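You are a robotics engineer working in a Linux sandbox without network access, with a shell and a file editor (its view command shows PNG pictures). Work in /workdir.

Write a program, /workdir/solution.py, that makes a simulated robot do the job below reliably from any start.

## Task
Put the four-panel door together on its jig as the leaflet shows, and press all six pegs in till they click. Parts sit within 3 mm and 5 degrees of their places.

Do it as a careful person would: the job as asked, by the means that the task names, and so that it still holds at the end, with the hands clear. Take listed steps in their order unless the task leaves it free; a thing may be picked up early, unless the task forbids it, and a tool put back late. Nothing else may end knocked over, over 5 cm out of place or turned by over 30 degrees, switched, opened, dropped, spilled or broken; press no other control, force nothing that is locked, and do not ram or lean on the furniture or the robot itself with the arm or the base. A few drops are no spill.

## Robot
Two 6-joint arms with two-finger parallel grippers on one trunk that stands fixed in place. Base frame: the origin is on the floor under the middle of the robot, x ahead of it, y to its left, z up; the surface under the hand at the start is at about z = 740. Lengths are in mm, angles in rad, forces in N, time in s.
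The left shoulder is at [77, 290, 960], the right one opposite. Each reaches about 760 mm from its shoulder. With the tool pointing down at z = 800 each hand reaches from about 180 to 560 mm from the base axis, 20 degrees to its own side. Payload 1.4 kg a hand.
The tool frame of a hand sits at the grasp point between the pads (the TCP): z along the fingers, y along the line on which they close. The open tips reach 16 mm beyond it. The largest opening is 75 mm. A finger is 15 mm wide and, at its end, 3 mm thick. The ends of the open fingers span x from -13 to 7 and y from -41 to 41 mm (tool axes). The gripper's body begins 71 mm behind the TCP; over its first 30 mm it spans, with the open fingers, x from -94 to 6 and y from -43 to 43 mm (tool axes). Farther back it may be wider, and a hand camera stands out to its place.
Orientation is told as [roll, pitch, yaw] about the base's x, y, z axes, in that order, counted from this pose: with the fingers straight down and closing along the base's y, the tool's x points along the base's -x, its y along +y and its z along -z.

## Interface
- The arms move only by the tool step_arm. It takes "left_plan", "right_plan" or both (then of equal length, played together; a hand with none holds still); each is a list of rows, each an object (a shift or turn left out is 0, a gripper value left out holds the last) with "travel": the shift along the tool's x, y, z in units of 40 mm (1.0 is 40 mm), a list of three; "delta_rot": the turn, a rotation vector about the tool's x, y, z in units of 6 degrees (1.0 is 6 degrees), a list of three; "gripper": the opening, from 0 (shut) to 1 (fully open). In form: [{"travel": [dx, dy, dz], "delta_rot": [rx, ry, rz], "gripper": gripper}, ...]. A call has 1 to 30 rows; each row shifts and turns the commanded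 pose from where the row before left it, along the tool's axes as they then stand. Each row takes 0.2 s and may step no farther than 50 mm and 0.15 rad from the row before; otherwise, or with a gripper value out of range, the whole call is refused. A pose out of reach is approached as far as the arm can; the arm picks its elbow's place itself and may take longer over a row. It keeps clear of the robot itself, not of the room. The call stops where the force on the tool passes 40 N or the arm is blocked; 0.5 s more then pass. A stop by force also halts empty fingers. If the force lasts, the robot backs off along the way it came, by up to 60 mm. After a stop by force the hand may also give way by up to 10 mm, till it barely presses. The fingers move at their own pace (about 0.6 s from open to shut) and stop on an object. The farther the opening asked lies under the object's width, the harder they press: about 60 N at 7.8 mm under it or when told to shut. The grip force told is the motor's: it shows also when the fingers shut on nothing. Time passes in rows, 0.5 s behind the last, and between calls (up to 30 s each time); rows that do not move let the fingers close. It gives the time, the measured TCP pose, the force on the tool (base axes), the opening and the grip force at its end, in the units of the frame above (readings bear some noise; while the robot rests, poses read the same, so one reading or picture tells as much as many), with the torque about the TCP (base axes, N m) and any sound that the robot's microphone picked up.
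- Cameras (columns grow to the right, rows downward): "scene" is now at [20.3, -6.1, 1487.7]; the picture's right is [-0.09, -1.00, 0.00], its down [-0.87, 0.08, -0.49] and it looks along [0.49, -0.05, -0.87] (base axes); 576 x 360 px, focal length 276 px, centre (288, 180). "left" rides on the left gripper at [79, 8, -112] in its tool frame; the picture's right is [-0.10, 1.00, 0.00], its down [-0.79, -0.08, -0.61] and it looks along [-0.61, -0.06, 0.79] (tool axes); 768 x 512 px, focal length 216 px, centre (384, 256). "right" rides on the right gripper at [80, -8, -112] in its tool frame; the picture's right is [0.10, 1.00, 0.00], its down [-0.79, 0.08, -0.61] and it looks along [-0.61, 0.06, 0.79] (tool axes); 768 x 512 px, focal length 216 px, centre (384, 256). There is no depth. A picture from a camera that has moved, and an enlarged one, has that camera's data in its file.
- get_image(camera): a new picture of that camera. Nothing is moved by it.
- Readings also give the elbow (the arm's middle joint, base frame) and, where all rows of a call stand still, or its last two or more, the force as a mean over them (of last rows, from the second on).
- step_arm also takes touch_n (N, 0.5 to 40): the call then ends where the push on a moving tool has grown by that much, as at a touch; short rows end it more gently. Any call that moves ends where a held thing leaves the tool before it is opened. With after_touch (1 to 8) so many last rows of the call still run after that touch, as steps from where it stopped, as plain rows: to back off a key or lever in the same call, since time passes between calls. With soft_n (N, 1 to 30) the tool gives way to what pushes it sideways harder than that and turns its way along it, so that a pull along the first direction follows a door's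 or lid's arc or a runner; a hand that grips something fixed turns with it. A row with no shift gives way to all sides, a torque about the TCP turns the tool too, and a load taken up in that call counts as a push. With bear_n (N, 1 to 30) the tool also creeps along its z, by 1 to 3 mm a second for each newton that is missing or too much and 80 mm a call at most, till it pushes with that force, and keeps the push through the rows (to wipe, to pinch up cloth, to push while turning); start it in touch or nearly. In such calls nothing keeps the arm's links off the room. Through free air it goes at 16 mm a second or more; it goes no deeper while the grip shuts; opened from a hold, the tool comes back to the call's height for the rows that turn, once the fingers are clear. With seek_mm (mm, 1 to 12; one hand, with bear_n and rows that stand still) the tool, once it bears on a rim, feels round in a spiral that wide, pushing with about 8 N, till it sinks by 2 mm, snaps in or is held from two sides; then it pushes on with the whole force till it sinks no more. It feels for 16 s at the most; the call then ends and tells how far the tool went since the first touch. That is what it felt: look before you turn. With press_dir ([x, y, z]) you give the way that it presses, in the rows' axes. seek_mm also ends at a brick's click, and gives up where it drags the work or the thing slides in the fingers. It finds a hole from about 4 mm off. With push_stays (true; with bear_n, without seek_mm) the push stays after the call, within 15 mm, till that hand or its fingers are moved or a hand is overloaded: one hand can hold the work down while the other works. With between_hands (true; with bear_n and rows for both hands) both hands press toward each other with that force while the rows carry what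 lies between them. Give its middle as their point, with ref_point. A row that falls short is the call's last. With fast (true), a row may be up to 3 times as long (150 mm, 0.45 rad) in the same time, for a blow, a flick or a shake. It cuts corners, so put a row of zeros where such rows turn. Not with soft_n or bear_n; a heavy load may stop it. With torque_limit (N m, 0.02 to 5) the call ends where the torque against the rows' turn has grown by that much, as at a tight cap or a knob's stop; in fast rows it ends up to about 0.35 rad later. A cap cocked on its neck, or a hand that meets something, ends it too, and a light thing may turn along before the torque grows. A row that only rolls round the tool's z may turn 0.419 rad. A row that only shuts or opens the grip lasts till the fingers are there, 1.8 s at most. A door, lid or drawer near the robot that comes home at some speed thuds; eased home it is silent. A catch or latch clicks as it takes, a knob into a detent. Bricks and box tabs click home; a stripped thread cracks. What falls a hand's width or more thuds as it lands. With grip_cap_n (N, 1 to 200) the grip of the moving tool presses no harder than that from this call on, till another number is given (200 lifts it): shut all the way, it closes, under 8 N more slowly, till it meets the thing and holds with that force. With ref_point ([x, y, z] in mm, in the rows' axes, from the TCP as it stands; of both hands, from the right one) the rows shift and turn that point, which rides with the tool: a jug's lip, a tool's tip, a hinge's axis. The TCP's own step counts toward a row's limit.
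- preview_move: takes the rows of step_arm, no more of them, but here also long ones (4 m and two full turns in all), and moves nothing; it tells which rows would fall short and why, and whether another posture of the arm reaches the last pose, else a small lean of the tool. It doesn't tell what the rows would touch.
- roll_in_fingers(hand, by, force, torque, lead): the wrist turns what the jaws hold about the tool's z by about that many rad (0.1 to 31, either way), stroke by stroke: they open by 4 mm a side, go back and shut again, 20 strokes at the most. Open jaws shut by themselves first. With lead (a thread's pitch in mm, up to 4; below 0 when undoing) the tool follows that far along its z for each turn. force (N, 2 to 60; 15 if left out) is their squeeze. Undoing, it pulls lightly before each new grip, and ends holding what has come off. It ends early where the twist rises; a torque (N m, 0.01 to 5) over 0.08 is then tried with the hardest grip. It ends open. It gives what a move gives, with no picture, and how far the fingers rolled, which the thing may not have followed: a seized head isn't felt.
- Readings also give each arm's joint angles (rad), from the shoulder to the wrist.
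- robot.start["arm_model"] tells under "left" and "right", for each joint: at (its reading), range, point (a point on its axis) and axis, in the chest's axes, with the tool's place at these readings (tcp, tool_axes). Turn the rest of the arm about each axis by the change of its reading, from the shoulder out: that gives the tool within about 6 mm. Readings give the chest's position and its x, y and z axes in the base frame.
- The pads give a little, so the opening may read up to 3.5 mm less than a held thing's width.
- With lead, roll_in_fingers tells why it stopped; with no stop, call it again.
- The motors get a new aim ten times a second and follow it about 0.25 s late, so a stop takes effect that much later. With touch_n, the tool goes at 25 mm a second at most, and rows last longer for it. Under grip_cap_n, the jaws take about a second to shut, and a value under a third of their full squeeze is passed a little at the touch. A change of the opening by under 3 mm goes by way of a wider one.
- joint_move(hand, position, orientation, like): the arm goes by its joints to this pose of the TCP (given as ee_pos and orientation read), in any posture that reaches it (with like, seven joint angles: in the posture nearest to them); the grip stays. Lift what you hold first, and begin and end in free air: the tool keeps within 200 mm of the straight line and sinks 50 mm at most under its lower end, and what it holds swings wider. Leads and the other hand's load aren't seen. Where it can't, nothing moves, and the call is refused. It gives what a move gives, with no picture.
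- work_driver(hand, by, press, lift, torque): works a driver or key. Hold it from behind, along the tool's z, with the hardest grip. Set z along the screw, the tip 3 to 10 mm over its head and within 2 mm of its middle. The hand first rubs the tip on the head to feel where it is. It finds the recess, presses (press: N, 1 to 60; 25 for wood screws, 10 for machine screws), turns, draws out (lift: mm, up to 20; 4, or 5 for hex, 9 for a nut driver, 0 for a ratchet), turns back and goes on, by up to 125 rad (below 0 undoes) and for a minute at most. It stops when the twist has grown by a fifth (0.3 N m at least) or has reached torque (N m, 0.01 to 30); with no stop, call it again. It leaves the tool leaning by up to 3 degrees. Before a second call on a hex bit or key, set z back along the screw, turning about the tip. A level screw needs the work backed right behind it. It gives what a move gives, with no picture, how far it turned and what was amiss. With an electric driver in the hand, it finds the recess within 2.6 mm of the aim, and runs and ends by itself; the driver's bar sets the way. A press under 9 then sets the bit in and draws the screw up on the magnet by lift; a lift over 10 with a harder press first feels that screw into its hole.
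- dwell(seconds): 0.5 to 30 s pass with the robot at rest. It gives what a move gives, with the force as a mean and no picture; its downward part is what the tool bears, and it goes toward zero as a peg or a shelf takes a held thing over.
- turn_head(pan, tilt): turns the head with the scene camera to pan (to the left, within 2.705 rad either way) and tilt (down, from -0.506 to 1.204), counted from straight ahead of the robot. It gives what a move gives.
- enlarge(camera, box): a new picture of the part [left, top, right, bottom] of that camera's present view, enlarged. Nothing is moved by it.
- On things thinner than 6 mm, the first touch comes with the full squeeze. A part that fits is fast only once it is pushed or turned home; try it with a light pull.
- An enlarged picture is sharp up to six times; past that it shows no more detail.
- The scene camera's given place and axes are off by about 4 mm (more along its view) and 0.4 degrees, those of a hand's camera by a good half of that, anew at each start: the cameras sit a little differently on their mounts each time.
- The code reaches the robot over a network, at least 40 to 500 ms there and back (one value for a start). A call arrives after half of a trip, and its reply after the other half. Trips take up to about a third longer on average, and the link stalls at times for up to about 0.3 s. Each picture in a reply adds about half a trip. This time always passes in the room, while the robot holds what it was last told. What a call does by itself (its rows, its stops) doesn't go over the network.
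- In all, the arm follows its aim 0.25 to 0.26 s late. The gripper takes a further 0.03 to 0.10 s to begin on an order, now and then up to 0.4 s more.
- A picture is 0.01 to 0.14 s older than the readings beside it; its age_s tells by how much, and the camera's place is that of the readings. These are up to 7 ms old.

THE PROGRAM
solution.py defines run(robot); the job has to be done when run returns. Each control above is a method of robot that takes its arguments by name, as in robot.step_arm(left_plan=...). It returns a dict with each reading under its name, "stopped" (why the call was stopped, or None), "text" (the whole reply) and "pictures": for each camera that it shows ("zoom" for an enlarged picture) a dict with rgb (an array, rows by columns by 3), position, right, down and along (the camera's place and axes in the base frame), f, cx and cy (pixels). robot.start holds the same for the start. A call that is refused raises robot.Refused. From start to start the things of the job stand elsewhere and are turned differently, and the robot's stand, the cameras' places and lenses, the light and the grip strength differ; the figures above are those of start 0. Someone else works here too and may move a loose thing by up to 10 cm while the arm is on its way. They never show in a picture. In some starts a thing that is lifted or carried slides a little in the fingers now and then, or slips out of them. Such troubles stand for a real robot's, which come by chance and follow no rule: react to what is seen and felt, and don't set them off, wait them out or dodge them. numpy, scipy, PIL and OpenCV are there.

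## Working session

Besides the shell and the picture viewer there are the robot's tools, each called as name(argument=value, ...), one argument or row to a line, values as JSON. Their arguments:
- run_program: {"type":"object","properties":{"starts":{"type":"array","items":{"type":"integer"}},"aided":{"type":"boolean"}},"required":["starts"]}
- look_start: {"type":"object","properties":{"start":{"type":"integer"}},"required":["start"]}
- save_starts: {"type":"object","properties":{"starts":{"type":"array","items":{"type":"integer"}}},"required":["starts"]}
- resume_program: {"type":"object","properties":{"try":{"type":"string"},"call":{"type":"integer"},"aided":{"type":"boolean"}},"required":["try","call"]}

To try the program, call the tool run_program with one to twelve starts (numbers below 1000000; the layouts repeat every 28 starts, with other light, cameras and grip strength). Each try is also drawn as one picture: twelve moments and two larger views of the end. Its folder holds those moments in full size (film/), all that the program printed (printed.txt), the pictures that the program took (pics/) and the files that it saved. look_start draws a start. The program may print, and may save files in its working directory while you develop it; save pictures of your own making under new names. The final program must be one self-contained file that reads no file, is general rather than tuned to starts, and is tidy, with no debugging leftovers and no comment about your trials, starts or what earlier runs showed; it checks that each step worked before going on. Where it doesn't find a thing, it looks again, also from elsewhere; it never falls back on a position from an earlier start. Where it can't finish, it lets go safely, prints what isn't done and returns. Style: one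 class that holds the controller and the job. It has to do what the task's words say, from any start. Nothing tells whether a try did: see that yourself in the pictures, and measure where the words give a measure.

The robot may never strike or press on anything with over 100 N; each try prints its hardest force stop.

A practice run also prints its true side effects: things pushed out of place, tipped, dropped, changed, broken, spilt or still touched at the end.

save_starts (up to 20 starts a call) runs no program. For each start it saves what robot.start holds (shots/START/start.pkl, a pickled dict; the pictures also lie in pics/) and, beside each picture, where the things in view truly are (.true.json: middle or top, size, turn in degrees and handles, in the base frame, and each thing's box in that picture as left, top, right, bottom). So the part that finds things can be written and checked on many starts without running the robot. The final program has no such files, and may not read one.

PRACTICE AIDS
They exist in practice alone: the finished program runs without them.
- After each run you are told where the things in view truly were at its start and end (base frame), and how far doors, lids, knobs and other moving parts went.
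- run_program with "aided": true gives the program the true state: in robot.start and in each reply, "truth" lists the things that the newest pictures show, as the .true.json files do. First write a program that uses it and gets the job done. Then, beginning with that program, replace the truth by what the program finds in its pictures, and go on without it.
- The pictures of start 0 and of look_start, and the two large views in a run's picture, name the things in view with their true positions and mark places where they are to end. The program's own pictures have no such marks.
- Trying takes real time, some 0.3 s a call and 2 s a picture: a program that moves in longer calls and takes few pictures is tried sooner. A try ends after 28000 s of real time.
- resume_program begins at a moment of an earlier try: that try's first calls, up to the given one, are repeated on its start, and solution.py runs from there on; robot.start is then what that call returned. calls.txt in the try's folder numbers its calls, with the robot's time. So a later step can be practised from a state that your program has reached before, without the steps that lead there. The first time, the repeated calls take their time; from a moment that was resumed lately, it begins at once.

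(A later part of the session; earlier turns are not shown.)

```bash
cd /workdir && cat src/50_look.py src/55_survey.py
```

```text
    # ---------------------------------------------------------------- looking

    def picture(self, name, whole=None, camera=None, around=None, zoom=1):
        """A new picture, or an enlarged one of the part of a whole picture around a point."""
        if whole is None:
            picture = dict(self.robot.get_image(camera=name)["pictures"][name])
        else:
            size = np.array(whole["rgb"].shape[1::-1])
            corner = np.clip(self.project(whole, camera, around) - size / zoom / 2, 0, size - size / zoom)
            reply = self.robot.enlarge(camera=name, box=np.r_[corner, corner + size / zoom].tolist())
            picture = dict(reply["pictures"]["zoom"], zoom=zoom)
        picture["image"] = picture["rgb"].astype(np.float32) * self.gains[name]
        return picture

    def eye_from_fingertips(self, arm):
        """Where the hand's camera sits on the tool, by how it sees the open fingertips; None if unclear."""
        picture = self.picture(arm.name, self.robot.start["pictures"][arm.name], arm.mount, (6, 0, 10), 4)
        ys, zs = np.arange(-11, 11, .15), np.arange(2, 30, .15)
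        A, b = np.zeros((3, 3)), np.zeros(3)
        for side in (-1, 1):
            tip = np.array([6.2, side * (arm.width / 2 + 1.65), 15.3])
            grid = np.stack(np.broadcast_arrays(tip[0], tip[1] + ys[None], zs[:, None]), -1)
            patch = self.sample(picture["image"], self.project(picture, arm.mount, grid))
            patch = cv2.GaussianBlur(patch, (0, 0), 1.5).mean(-1)
            ground, finger = np.median(patch[-20:]), np.percentile(patch[:20], 8)
            labels = cv2.connectedComponents((patch < (ground + finger) / 2).astype(np.uint8))[1]
            if finger > .8 * ground or not labels[0].any():
                return None
            rows, columns = np.nonzero(labels == np.bincount(labels[0][labels[0] > 0]).argmax())
            end = rows > rows.max() - 12
            if not 120 < end.sum() < 360 or rows.max() > len(zs) - 20:
                return None
            ray = unit((tip[0], tip[1] + ys[columns[end]].mean(), zs[np.sort(rows)[-8]]) - arm.mount[:3, 3])
            A += np.eye(3) - np.outer(ray, ray)
            b += tip - ray * (ray @ tip)
        eye = np.linalg.solve(A, b)
        return eye if np.linalg.norm(eye - arm.mount[:3, 3]) < 10 else None

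    def calibrate(self, arm):
        """Place the hand's camera, from two views of the fingertips that agree."""
        eyes = []
        for k in range(8):
            self.travel(arm, pose((200 + 30 * (k % 2), -arm.side * (300 + 25 * k), 980)) @ DOWN, grip=75)
            eye = self.eye_from_fingertips(arm)
            if eye is not None:
                alike = [other for other in eyes if np.linalg.norm(other - eye) < .8]
                eyes.append(eye)
                if alike:
                    eyes = [eye, alike[0]]
                    break
        self.trace("eyes", k, np.array(eyes).reshape(-1, 3) - arm.mount[:3, 3])
        if eyes:
            arm.mount[:3, 3] = np.median(eyes, 0)
        self.park(arm)

    @staticmethod
    def hand(arm, tool, rides=True):
        """The fingers and the gripper's body, which hide part of every view."""
        jaw = pose((0, arm.width / 2, 0))
        return [thing("finger", tool @ jaw, rides=rides), thing("palm", tool, rides=rides),
                thing("finger", tool @ np.diag([1.0, -1, 1, 1]) @ jaw, rides=rides)]

    @staticmethod
    def doubt_of(t):
        """How a thing that is looked for may have moved."""
        if t.kind == "peg":
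            return ASKEW if t.fallen else PINCHED if t.rides else STANDS
        return HELD if t.rides else LEANS if t.fallen else SWINGS if t.kind == "rail" and t.placed else TOUCHED

    def look(self, arm, targets=(), around=None, zoom=3, learn=True):
        """Locate the hand, what it holds and the things near it. Returns the TCP's pose, or None."""
        error, covariance = self.hand_error(arm, arm.read)
        tool = moved(arm.read, error)
        lever = np.eye(6)
        lever[:3, 3:] = np.cross(tool[:3, :3] @ arm.mount[:3, 3], np.eye(3))
        doubt = lever @ np.linalg.cholesky(covariance + np.diag([1, 1, 1, .004, .004, .004]) ** 2)
        if arm.held:
            arm.held.pose = tool @ arm.grasp
        pictures = [self.picture(arm.name)]
        if around is not None:
            pictures.append(self.picture(arm.name, pictures[0], tool @ arm.mount, around, zoom))
        near = [t for t in self.things if np.linalg.norm(t.pose[:2, 3] - tool[:2, 3]) < (420 if t.doubt is None else 300)]
        before = [(t.pose, t.doubt) for t in near]
        rough = np.sqrt(covariance.diagonal()[3:].max())
        for span in (0, .05) if rough < .015 else (.14 if rough > .03 else .05,):
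            camera = tool @ arm.mount
            for t, (T, own) in zip(near, before):
                sought = any(t is k for k in targets) or t.rides and t.kind != "peg"
                t.pose, t.doubt = T, self.doubt_of(t) if sought else None if t.rides else own
            scene = near + self.hand(arm, tool)
            if span:
                camera = self.aim_roughly(pictures[0], camera, scene, [t for t in near if not t.rides], tool[:3, 3], span)
                for t in scene:
                    t.pose = camera @ inv(tool @ arm.mount) @ t.pose if t.rides else t.pose
            result = self.fit(pictures, camera, doubt * (2 if span else 1), scene, near,
                              (12, 8, 5, 3, 2) if span else (12, 6, 3, 2) if targets else (7, 4, 2))
            sure = [t for t in near if t.found > .38 * t.shown and not t.rides]
            worked = sum(t.found for t in sure) > max(40, .35 * sum(t.shown for t in near if not t.rides))
            if worked and all(self.seen(t) or t.shown < 20 for t in targets):
                break
        self.trace("look", arm, pictures, result, near, worked, twist(tool, result.camera @ inv(arm.mount)))
        for t, (T, own) in zip(near, before):
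            wanted = t.rides or any(t is k for k in targets)
            wanted |= not t.placed and np.linalg.norm(T[:2, 3] - tool[:2, 3]) < 170
            t.pose, t.doubt = t.pose if worked and wanted and self.seen(t) else T, own
        if not worked:
            return None
        tool = result.camera @ inv(arm.mount)
        if arm.held:
            arm.grasp = inv(tool) @ arm.held.pose if self.seen(arm.held) else arm.grasp
            arm.held.pose = tool @ arm.grasp
        if learn:
            self.learn(arm, tool)
        return tool

    @staticmethod
    def seen(t):
        """Whether the last fit found a thing where it was looked for."""
        return t.found >= 10 and t.found > .5 * t.shown

    # ---------------------------------------------------------------- finding things

    @staticmethod
    def distance(kind, points):
        """Signed distance of points, in a thing's own axes, from its blocks."""
        planes, points = SHAPES[kind].planes, np.asarray(points)
        depths = planes[..., :3] @ points.reshape(-1, 3).T + planes[..., 3:]
        return depths.max(1).min(0).reshape(points.shape[:-1])

    def footprint(self, t, level=9):
        """Distance of each cell of the table's map from a thing."""
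        local = apply(inv(t.pose), TABLE_MAP)
        local[..., 2] = level
        near = np.hypot(local[..., 0], local[..., 1]) < SHAPES[t.kind].radius + 40
        away = np.full(near.shape, 40.0)
        away[near] = self.distance(t.kind, local[near])
        return away

    def apart(self, a, b):
        """How far two things are from each other, as seen from above."""
        local = apply(inv(flat(*b.pose[:2, 3], 0, yaw_of(b.pose))) @ a.pose, SHAPES[a.kind].edges[:, :3])
        local[:, 2] = 7
        return self.distance(b.kind, local).min()

    def without(self, *things):
        return [t for t in self.things if not any(t is other for other in things)]

    def map_table(self):
        """Enlarged pictures from the head, and how much each cell of the table's map looks like each material."""
        whole = self.picture("scene")
        camera = self.camera_pose(whole)
        tiles = [self.picture("scene", whole, camera, (x, y, TABLE_Z), 3)
                 for x, side in ((640, 480), (310, 440)) for y in (-side, 0, side)]
        for picture in [whole] + tiles:
            pixel = self.project(picture, camera, TABLE_MAP)
            inside = ((pixel > 2) & (pixel < np.array(picture["rgb"].shape[1::-1]) - 2)).all(-1)
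            seen = self.sample(cv2.GaussianBlur(picture["image"], (0, 0), .7), pixel)
            image = seen if picture is whole else np.where(inside[..., None], seen, image)
        colour = self.chroma(image)
        image *= np.exp(4.9 - np.median(colour[..., 2][self.mismatch(colour, TABLE) < 2]))
        return SimpleNamespace(whole=whole, tiles=tiles, camera=camera, image=image, maps=self.likeness({"image": image}, .3))

    def matches(self, kind, layers, yaws):
        """For each cell, how well a thing of this kind fits there, and at which yaw.

        Each layer is a map with the band of distances from the thing in which it should be high.
        """
        reach = int(SHAPES[kind].radius / CELL) + 8
        steps = np.arange(-reach, reach + 1) * CELL
        scores = []
        for yaw in yaws:
            score = 0
            for layer, level, low, high in layers:
                cells = np.stack(np.broadcast_arrays(steps[:, None], steps[None], level), -1)
                away = self.distance(kind, apply(flat(0, 0, 0, -yaw), cells))
                band = ((away > low) & (away < high)).astype(np.float32)
                score = score + cv2.filter2D(layer, -1, band / band.sum(), borderType=cv2.BORDER_CONSTANT)
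            scores.append(score / len(layers))
        return np.max(scores, 0), np.asarray(yaws)[np.argmax(scores, 0)]

    def match_at(self, kind, score, yaw, doubt):
        cell = np.unravel_index(score.argmax(), score.shape)
        return thing(kind, flat(*TABLE_MAP[cell][:2], TABLE_Z, yaw[cell]), doubt)

    def find_fixtures(self, view):
        """The jig, the rack and the pegs that stand in it; None unless they show clearly."""
        table, dark = view.maps[..., TABLE], view.maps[..., [MAT, RACK, PEG]].sum(-1)
        wood = view.maps[..., WOOD] + view.maps[..., ORANGE]
        score, yaw = self.matches("jig", [(dark + wood, 4, -np.inf, 0), (wood, 12, -np.inf, 0), (table, 4, 4, 14)],
                                  np.arange(-.6, .61, .05))
        jig = self.match_at("jig", score, yaw, TOUCHED)
        outside = self.footprint(jig, 4) > 6
        score, yaw = self.matches("rack", [(dark * outside, 9, -np.inf, 0), (table, 9, 7, 13)], np.arange(0, np.pi, .06))
        rack = self.match_at("rack", score, yaw, TOUCHED)
        self.fit(view.tiles, view.camera, np.zeros((6, 6)), [jig, rack], [jig, rack], (5, 3, 2))
        if not (self.seen(jig) and self.seen(rack)):
            return None
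        jig.doubt, rack.doubt = None, RESTING
        pegs = [thing("peg", rack.pose @ flat((k - 2.5) * RACK_PITCH, 0, 4), STANDS / 2) for k in range(6)]
        return [jig, rack] + pegs

    def find_parts(self, view):
        """The missing parts that show on the map, lying flat on the table or the jig's board."""
        fixed, wanted = [t for t in self.things if not t.rides], {kind: self.missing(kind) for kind in GRASPS}
        free = np.min([self.footprint(t, 14 if t is self.jig else 9) for t in fixed if t.kind != "peg"], 0) > 4
        board = self.footprint(self.jig, 4) < 8
        ground = view.maps[..., TABLE] + view.maps[..., MAT] * board
        wood = view.maps[..., WOOD] + view.maps[..., RACK] * ~board
        scores = {kind: self.matches(kind, [((view.maps[..., ORANGE] if kind == "panel" else wood) * free, 9, -np.inf, 1),
                                            (np.maximum(ground, .7 * ~free), 9, 8, 14)], np.arange(0, np.pi, np.pi / 48))
                  for kind in wanted if wanted[kind]}
        parts = []
        for _ in range(2 * sum(wanted.values())):
            kinds = [kind for kind in scores if sum(t.kind == kind for t in parts) < wanted[kind]]
            kind = max(kinds, key=lambda kind: scores[kind][0].max(), default=None)
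            if kind is None or scores[kind][0].max() < .65:
                break
            part = self.match_at(kind, *scores[kind], TOUCHED)
            if self.distance("jig", apply(inv(self.jig.pose) @ part.pose, (0, 0, 4))) < 0:
                part.pose[2, 3], part.fallen = TABLE_Z + BOARD, True
            self.fit(view.tiles, view.camera, np.zeros((6, 6)), fixed + parts + [part], [part], (5, 3, 2))
            self.trace("found", part, round(float(scores[kind][0].max()), 2), part.found, part.shown)
            taken = self.footprint(part) < 8
            for other in scores if self.seen(part) else [kind]:
                scores[other][0][taken] = 0
            if self.seen(part):
                part.doubt = RESTING
                parts.append(part)
        return parts

    def face_stile(self, view, stile):
        """Turn the stile's axes so that its holes, and so its groove, are at +x."""
        spots = np.array([(x, k * RAIL_PITCH + y, THICK) for x in (5.7, 7.7, 9.7) for y in (-2, 0, 2) for k in (-1, 0, 1)])
        shade = [0, 0]
        for tile in view.tiles:
            pixels = self.project(tile, view.camera, apply(stile.pose, [spots, spots * (-1, 1, 1)]))
            inside = ((pixels > 2) & (pixels < np.array(tile["rgb"].shape[1::-1]) - 2)).all((0, 2))
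            shade += (self.sample(tile["image"], pixels).mean(-1) * inside).sum(1)
        if shade[1] < shade[0]:
            stile.pose = stile.pose @ flat(0, 0, 0, np.pi)

    def map_clutter(self, view):
        """Signed distance of each cell from whatever else stands about, and from the table's edge."""
        odd = self.mismatch(self.chroma(cv2.blur(view.image, (3, 3))), TABLE) > 2.5
        known = [self.footprint(t, 4 if t.kind == "jig" else 9) for t in self.things if not t.rides]
        odd &= (np.min(known, 0) > 16) & (TABLE_MAP[..., 0] > 300)
        odd = cv2.morphologyEx(odd.astype(np.uint8), cv2.MORPH_CLOSE, np.ones((3, 3)))
        _, labels, stats, _ = cv2.connectedComponentsWithStats(cv2.morphologyEx(odd, cv2.MORPH_OPEN, np.ones((4, 4))))
        odd = ((stats[labels, cv2.CC_STAT_AREA] * CELL ** 2 > 3000) & (labels > 0)).astype(np.uint8)
        return CELL * (cv2.distanceTransform(1 - odd, cv2.DIST_L2, 5) - cv2.distanceTransform(odd, cv2.DIST_L2, 5))

    def ground(self, points, things):
        """The height of what lies under each of these points."""
        sky = points.mean(0) + (0, 0, 3e4)
        return sky[2] + self.cast(sky, points - sky, things)[0] * (points - sky)[:, 2]

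    def rested(self, kind, x, y, yaw, things, roll=0):
        """The pose in which a part, rolled about its length and let down, comes to rest on these things."""
        rolled = pose(turn=(roll, 0, 0) if kind == "rail" else (0, roll, 0)) @ pose((0, 0, -THICK / 2))
        points = apply(rolled, SHAPES[kind].edges[:, :3])
        least = self.ground(apply(flat(x, y, TABLE_Z, yaw), points), things) - points[:, 2]
        slopes = [(-.2, .2) if roll else (None, None)] * 2
        z, dx, dy = linprog((1, 0, 0), -np.c_[np.ones(len(points)), points[:, :2]], -least, bounds=[(0, None)] + slopes).x
        return flat(x, y, z, yaw) @ pose(turn=np.arctan([dy, -dx, 0])) @ rolled

    def lean_on(self, part, things, eye):
        """Move a part along the line of sight, which a picture leaves open, till it just touches what is under it."""
        shifts = np.arange(-15, 40)[:, None] * unit(eye - part.pose[:3, 3])
        points = apply(part.pose, SHAPES[part.kind].edges[::2, :3]) + shifts[:, None]
        gaps = [points[..., 2] - TABLE_Z] + [self.distance(t.kind, apply(inv(t.pose), points)) for t in things]
        part.pose = moved(part.pose, shifts[np.argmax(np.min(gaps, (0, 2)) > -1.5)])

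    def search(self, view, lost, things):
        """Find a part about where it was lost, though it may lean or lie on these things; None if it doesn't show."""
        middle = np.r_[lost.pose[:2, 3], TABLE_Z + THICK]
        pictures = [self.picture("scene", view.whole, view.camera, middle, 3 if lost.kind == "stile" else 4)]
        near = [thing(t.kind, t.pose, RESTING) for t in things if np.linalg.norm(t.pose[:3, 3] - middle) < 380]

        def explained(extra, tracked, reaches):
            self.fit(pictures, view.camera, np.zeros((6, 6)), near + extra, tracked, reaches)
            for t in tracked:
                t.doubt = None
            return sum(t.found for t in tracked)

        before, best, most = explained([], near, (5, 3, 2)), None, 20
        spread = np.linspace(0, 1 + lost.searches % 3, 400)[:, None] ** .7 * (40, 40, .6)
        rolls, lost.searches = itertools.cycle((0, .9, 0, -.9, 0, np.pi / 2)), lost.searches + 1
        for (x, y, yaw), roll in zip(self.random.normal((*middle[:2], yaw_of(lost.pose)), spread), rolls):
            part = thing(lost.kind, self.rested(lost.kind, x, y, yaw, near, roll), LEANS * (2, 2, .5, 1, 1, 2))
            if explained([part], [part], (5, 3, 2)) > max(most, .6 * part.shown):
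                self.lean_on(part, near, view.camera[:3, 3])
                gain = explained([part], near + [part], (2,)) - before
                if gain > max(most, .5 * part.shown):
                    best, most = part, gain
                    if gain > .85 * part.shown:
                        break
        self.trace("searched", lost, best, most, best and (best.found, best.shown))
        if best:
            best.fallen = apply(best.pose, SHAPES[best.kind].corners)[:, 2].max() > TABLE_Z + THICK + 5 or best.pose[2, 2] < .8
            best.pose = best.pose if best.fallen else flat(*best.pose[:2, 3], TABLE_Z, yaw_of(best.pose))
            best.doubt = LEANS / 2 if best.fallen else RESTING
        return best

    def place_fixtures(self, view):
        """Take note of where the jig and the rack stand. If one has moved, so has all that is on it."""
        found = self.find_fixtures(view)
        if not self.things and not found:
            raise Setback("the jig and the peg rack can't be made out")
        self.things = self.things or found
        self.jig, rack = self.things[:2]
        loads = [t for t in self.things if t.placed], [t for t in self.loose("peg") if self.apart(t, rack) < 0 and not t.rides]
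        for old, new, load in zip(self.things, found or (), loads):
            T = new.pose @ flat(0, 0, 0, np.pi * (new.pose[:3, 0] @ old.pose[:3, 0] < 0))
            if np.linalg.norm(twist(old.pose, T) * LEVER) > 3.5:
                self.trace("MOVED", old.kind, twist(old.pose, T) * (1, 1, 1, 57, 57, 57))
                for t in load + [old]:
                    t.pose = T @ inv(old.pose) @ t.pose
                for arm in self.arms.values():
                    arm.oriented &= old is rack

    def missing(self, kind):
        return sum(slot[0] == kind for slot in SLOTS) - sum(t.kind == kind for t in self.things)

    def survey(self):
        """Look over the table, with the arms out of the way, for every part that isn't on the jig yet.

        A part that may be hidden under a held or a fallen one is taken to lie where it lay.
        """
        for arm in self.arms.values():
            if not arm.parked:
                self.park(arm)
        self.note(self.robot.turn_head(pan=.12 * np.sin(2 * self.surveys), tilt=1.0 - .06 * np.sin(1.3 * self.surveys)))
        self.surveys += 1
        view = self.map_table()
        self.place_fixtures(view)
        for arm in self.arms.values():
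            if arm.held:
                arm.held.pose = self.tool(arm) @ arm.grasp
        covers = self.lost + [t for t in self.things if t.rides or t.fallen]
        known = [t for kind in GRASPS for t in self.loose(kind) if all(self.apart(t, cover) > 60 for cover in covers)]
        self.things, fresh = self.without(*known), []
        for part in self.find_parts(view):
            same = [t for t in known if t.kind == part.kind and np.linalg.norm(t.pose[:3, 3] - part.pose[:3, 3]) < 6
                    and abs(np.sin(yaw_of(t.pose) - yaw_of(part.pose))) < .06]
            self.things += same[:1] or [part]
            fresh += [part] * (not same)
        for lost in self.lost:
            doubtful = [t for t in fresh if t.kind == lost.kind and min(self.apart(t, other) for other in self.without(t)) < 5]
            if doubtful or self.missing(lost.kind):
                doubtful = doubtful[:1] * (not self.missing(lost.kind))
                part = self.search(view, (doubtful + [lost])[0], self.without(*doubtful))
                if part:
                    self.things, fresh = self.without(*doubtful) + [part], fresh + [part]
        self.lost.sort(key=lambda lost: -min((self.apart(t, lost) for t in fresh if t.kind == lost.kind), default=0))
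        self.lost = [t for kind in GRASPS for t in [t for t in self.lost if t.kind == kind][:self.missing(kind)]]
        for part in fresh:
            if part.kind == "stile":
                self.face_stile(view, part)
        self.clutter = self.map_clutter(view)

    def read_grooves(self, arm, rail, tool, end):
        """Tell from the notches beside one of its tenons which sides of a rail are grooved; None if unclear."""
        camera = tool @ arm.mount
        picture = self.picture(arm.name, self.robot.start["pictures"][arm.name], camera, apply(rail.pose, (end * 55, 0, 9)), 5)
        ys, zs = np.arange(12.2, 16.1, .25), np.arange(15.5, 2, -.25)
        notches = []
        for side in (1, -1):
            face = np.stack(np.broadcast_arrays(end * 54.6, side * ys[None], zs[:, None]), -1)
            patch = self.sample(picture["image"], self.project(picture, camera, apply(rail.pose, face)))
            shade = np.log(patch.reshape(len(zs), 2, -1, 3).mean(2) + 3)
            steps = shade[:-3] - shade[3:]
            notches.append(float(abs(2 * steps[4:-4] - steps[:-8] - steps[8:]).max()))
        self.trace("grooves", np.round(notches, 2).tolist())
        if max(notches) < .5 or any(.3 < notch < .5 for notch in notches):
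            return None
        return int(notches[0] > .4) - int(notches[1] > .4)

    def inspect(self, rail):
        """Look at a rail's ends from close by. Returns whether it became clear which of its sides are grooved."""
        views = [(end, offset, tilt) for end in (1, -1) for offset in (45, 20, 70) for tilt in np.arange(0, .75, .1)]
        poses = np.array([grasp_pose(end * offset, 0, np.pi * (end > 0), tilt, 26) for end, offset, tilt in views])
        beyond = np.array([abs(apply(T, self.arms["left"].mount[:3, 3])[0]) for T in poses])
        room = np.array([self.room(arm, rail.pose @ poses) for arm in self.arms.values()])
        cost = abs(beyond - 150) / 20 + .15 / np.clip(room, .01, .3) + [(2 * (tilt - .3)) ** 2 for _, _, tilt in views]
        cost[(room < .05) | (self.clearance(rail.pose @ poses, 54, rail) < 6)] = np.inf
        for _ in range(4):
            side, k = np.unravel_index(cost.argmin(), cost.shape)
            if not np.isfinite(cost[side, k]):
                break
            arm = self.arms[HANDS[side]]
            tool = self.approach(arm, rail, poses[k], 54, (45, 0))
            rail.groove = self.read_grooves(arm, rail, tool, views[k][0])
            if rail.groove is not None:
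                return True
            cost[side] += [3 * (end == views[k][0]) for end, _, _ in views]
            cost[side, k] = np.inf
        return False
```

```bash
cd /workdir && cat src/80_pegs.py src/85_job.py src/90_run.py
```

```text
    # ---------------------------------------------------------------- pegs

    def peg_stances(self, arm, point, peg):
        """For each tilt of the fingers, the least cost of holding the peg at a point, and the heading for it."""
        headings = np.arctan2(*(point - arm.base)[1::-1]) + np.arange(-1, 1.1, .25)
        poses = np.array([flat(*point, yaw) @ peg_grasp(tilt) for tilt in PEG_TILTS for yaw in headings])
        room = np.minimum(self.room(arm, poses), self.room(arm, flat(0, 0, 22) @ poses))
        gap = self.clearance(poses, 22, peg)
        cost = np.where((room > .04) & (gap > 1), .15 / np.clip(room, .01, .3) + 2 / np.clip(gap, 1, 6), np.inf)
        cost = cost.reshape(len(PEG_TILTS), -1) + (headings - headings.mean()) ** 2
        return cost.min(1), headings[cost.argmin(1)]

    def peg_route(self, mouth):
        """The best arm, peg and grasp for a hole, with the headings at the peg and at the hole."""
        routes = []
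        begun = [peg for peg in self.loose("peg") if np.linalg.norm(peg.pose[:2, 3] - mouth[:2]) < 8]
        for arm in self.arms.values():
            there, leave = self.peg_stances(arm, mouth - (0, 0, HOLE_DEPTH), begun[0] if begun else None)
            for peg in begun or self.loose("peg"):
                here, take = self.peg_stances(arm, peg.pose[:3, 3], peg)
                cost = here + there + 4 * (PEG_TILTS - .25) ** 2 + .2 * arm.parked - arm.side * peg.pose[0, 3] / 1000
                k = cost.argmin()
                routes.append((cost[k], arm, peg, peg_grasp(PEG_TILTS[k]), take[k], leave[k]))
        if not routes or not np.isfinite(min(r[0] for r in routes)):
            raise Setback("no peg can be brought to the hole")
        return min(routes, key=lambda r: r[0])[1:]

    def draw_peg(self, arm, peg, grasp, heading):
        """Grip a standing peg and draw it out, unless the squeeze has made it click."""
        def goal():
            return peg.pose @ flat(0, 0, 0, heading - yaw_of(peg.pose)) @ grasp

        self.use(arm)
        self.travel(arm, self.above(arm, goal(), 50), grip=22)
        self.sight(arm, peg)
        self.glide(arm, self.above(arm, goal(), 18))
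        self.sight(arm, peg, around=apply(peg.pose, (0, 0, 22)))
        self.glide(arm, goal(), stride=6)
        self.settle(arm, goal(), 1.8, 6)
        self.clicked = False
        self.set_grip(arm, 0, grip_cap_n=45)
        tool = self.look(arm)
        if tool is None or not 4 < arm.width < 9:
            raise Setback("the fingers missed the peg")
        arm.held, arm.grasp, arm.origin = peg, inv(tool) @ goal() @ inv(grasp), peg.pose
        peg.rides, peg.fallen = True, False
        self.trace("peg grasp", inv(arm.grasp)[:3, 3] - grasp[:3, 3], arm.width)
        if not self.clicked:
            self.glide(arm, self.above(arm, moved(tool, 12 * arm.origin[:3, 2]), 10), stride=4, free=False)

    def mouth(self, hole):
        """The middle of a hole's rim."""
        if hole[1] > 0:
            return apply(self.jig.pose, (*hole[1:], DOOR_TOP))
        return apply(self.stile().pose, (17 - HOLE_INSET, hole[2], THICK))

    def sink_peg(self, arm, hole, heading):
        """Feel the held peg into a hole and press it down till it clicks."""
        peg = arm.held

        def goal(x, y, z):
            return flat(*self.mouth(hole), heading) @ flat(x, y, z) @ inv(arm.grasp)

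        self.use(arm)
        self.travel(arm, goal(0, 0, 20))
        self.sight(arm, peg, around=self.mouth(hole) + (0, 0, 22), zoom=4)
        self.trace("peg grasp", arm.grasp[:3, 3], arm.grasp[:3, 2], arm.width)
        for x, y in ((-.8, 0), (-2, 0), (0, 0), (-3.5, 0), (-5, 0), (-1, 2), (-1, -2), (2, 0)):
            self.glide(arm, goal(x, y, 5), stride=5, free=False)
            self.look(arm, [self.stile()] * (hole[1] < 0), around=self.mouth(hole))
            self.settle(arm, goal(x, y, 4), 1, 2)
            self.glide(arm, goal(x, y, -HOLE_DEPTH), stride=2.5, free=False)
            self.look(arm, learn=False)
            self.trace("peg at", x, y, peg.pose[:3, 3] - self.mouth(hole), arm.force, self.stile())
            if peg.pose[2, 3] < self.mouth(hole)[2] - 3.5:
                break
        else:
            raise Setback("the peg doesn't find its hole")
        for force in (8, 12, 16, 20, 24):
            if self.clicked or self.press(arm, force)["stopped"]:
                break
            self.trace("pressed", force, arm.force)

    def set_peg(self, hole):
        """Bring a peg to a hole and press it till it clicks. One that stays silent, or pops, is gripped anew."""
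        for _ in range(4):
            arm = next((arm for arm in self.arms.values() if arm.held), None)
            if arm is None:
                arm, peg, grasp, take, arm.heading = self.peg_route(self.mouth(hole))
                self.trace("peg route", arm.name, peg.pose[:3, 3], grasp[:3, 2], take, arm.heading)
                self.draw_peg(arm, peg, grasp, take)
            peg = arm.held
            if not self.clicked or np.linalg.norm(peg.pose[:2, 3] - self.mouth(hole)[:2]) > 8:
                self.clicked = False
                self.sink_peg(arm, hole, arm.heading)
            self.play(arm, [arm.read])
            self.set_grip(arm, 18)
            peg.pose, peg.rides, arm.held = flat(*self.mouth(hole) - (0, 0, HOLE_DEPTH)), False, None
            self.glide(arm, self.above(arm, self.tool(arm), 25), stride=6, free=False)
            if self.clicked:
                peg.placed = hole
                return
            self.trace("NO CLICK")
        raise Setback("the peg doesn't click")

    # ---------------------------------------------------------------- the job

    def withdraw(self, arm):
        """Slide a held part back out of the door. One that is caught in its place, or sticks, is let go there."""
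        part = arm.held
        self.look(arm, learn=False)
        slot = next((slot for slot in self.empty(SLOTS) if slot[0] == part.kind and self.caught(part, slot)), None)
        out = SLIDES[part.kind][0]
        if slot is None and self.on_jig(part)[0] > out:
            self.glide(arm, moved(self.tool(arm), self.jig.pose[:3, 0] * (out - self.on_jig(part)[0])), stride=5, free=False)
            self.look(arm, learn=False)
        self.trace("withdrawn", part, slot)
        if self.on_jig(part)[0] > out + 12:
            arm.grasp = arm.grasp @ flat(0, 0, 0, np.pi * (part.pose[:3, 0] @ self.jig.pose[:3, 0] < 0))
            part.placed, part.fallen = slot, slot is None
            self.let_go(arm, TABLE_Z + BOARD, 8)

    def release(self, arm):
        """Put down what a hand still holds, or open it where it is, and lift it clear."""
        part = arm.held
        if part and arm.width < 2.5:
            self.lose(arm)
        if part is None:
            self.set_grip(arm, min(arm.width + 10, 75))
            return self.glide(arm, self.above(arm, self.tool(arm), 30), stride=10, free=False)
        part.pose = self.tool(arm) @ arm.grasp
        T = inv(self.jig.pose) @ part.pose
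        if part.kind != "peg" and T[2, 3] < BOARD + 12 and -175 < T[0, 3] < 0 and abs(T[1, 3]) < 135 and abs(T[1, 0]) < .2:
            self.withdraw(arm)
        if arm.held:
            spots = self.free_spots(part)
            poses = spots @ inv(arm.grasp)
            cost = .15 / np.clip(self.room(arm, poses), 1e-3, .3) + np.hypot(spots[:, 0, 3] - 350, spots[:, 1, 3]) / 200
            cost += 20 * (self.clearance(poses, arm.width + SPARE_OPENING, part, False) < 3)
            self.put_down(arm, spots[cost.argmin()] if cost.min() < 20 else arm.origin)

    def take_stock(self):
        """Free the hands, look over the table, and find out how the hands stand if that isn't known."""
        for arm in self.arms.values():
            keeps_peg = arm.held and arm.held.kind == "peg" and arm.width > 2.5
            if (arm.held or not arm.parked) and not keeps_peg:
                self.release(arm)
        for _ in range(3):
            self.survey()
            if not any(self.missing(kind) for kind in GRASPS):
                break
        for arm in self.arms.values():
            if not arm.oriented:
                self.find_bearings(arm)

    def persist(self, step, *arguments):
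        """Do a step. After each setback, take stock and try again."""
        for attempt in range(10):
            try:
                if attempt:
                    self.take_stock()
                return step(*arguments)
            except Setback as setback:
                self.trace("SETBACK", setback)
                reason = str(setback)
                print("Setback:", reason)
        raise Setback(reason)

    def find_bearings(self, arm):
        """Find out how a hand truly stands, by looks at the jig."""
        self.use(arm)
        found, arm.looks = 0, []
        for x, y, height in ((-110, 90, 100), (-150, 150, 70), (-160, 60, 130), (-120, 130, 150), (-140, 100, 60)):
            self.travel(arm, self.jig.pose @ grasp_pose(x, -y * arm.side, 0, .4, height))
            found += self.look(arm) is not None
            arm.oriented = found == 2
            if arm.oriented:
                return
        raise Setback("the %s hand's camera doesn't find the jig" % arm.name)

    def clear_work(self):
        """Take away the loose parts that lie on the jig, just before it, or on other things."""
        work = thing("room to work", self.jig.pose)
        for _ in range(6):
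            parts = [t for kind in GRASPS for t in self.loose(kind) if t.fallen or self.apart(t, work) < 0]
            if not parts:
                return
            self.trace("clearing", *parts)
            self.lay_open(max(parts, key=lambda t: t.pose[2, 3]))
        raise Setback("the jig can't be cleared")

    def add_part(self, stage):
        """Bring a part to one of the empty places of a stage and lead it in."""
        kind, slots = stage[0][0], self.empty(stage)
        self.clear_work()
        if not all(t.seated for t in self.things if t.placed) or not slots:
            return
        if kind == "stile":
            self.close_rails()
        arm, slot = self.bring(kind, lambda part: self.slot_costs(part, slots))
        part = arm.held
        {"rail": self.enter_rail, "stile": self.enter_stile}.get(kind, self.enter_between_rails)(arm, slot)
        part.placed = slot
        if kind == "rail":
            self.look(arm, [part])

    def empty(self, places):
        return [place for place in places if not any(t.placed == place for t in self.things)]

    def assemble(self):
        for arm in self.arms.values():
            self.persist(self.calibrate, arm)
        self.persist(self.take_stock)
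        for stage in STAGES:
            while self.empty(stage):
                self.trace("=====", stage[0][0])
                self.persist(self.add_part, stage)
                for part in [t for t in self.things if t.placed and not t.seated]:
                    self.persist(self.seat, part)
        self.persist(self.square, 1.5)
        for _ in range(3):
            for hole in HOLES:
                self.trace("=====", hole)
                self.persist(self.set_peg, hole)
            self.persist(self.square, 1.2)
            if self.clicked:
                return
            for t in self.things:
                t.placed = None if t.kind == "peg" else t.placed
        raise Setback("a peg keeps coming loose")

    def run(self):
        try:
            self.assemble()
            print("The door is together and pegged.")
        except (Setback, self.robot.Refused) as reason:
            print("Stopped: %s. Not in place: %s." % (reason, ", ".join(place[0] for place in self.empty(SLOTS + HOLES)) or "none"))
        for arm in self.arms.values():
            for step in [self.release] * bool(arm.held) + [self.park] * (not arm.parked):
                try:
                    step(arm)
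                except (Setback, self.robot.Refused) as reason:
                    print("The %s hand isn't clear: %s." % (arm.name, reason))
def run(robot):
    DoorAssembly(robot).run()
```

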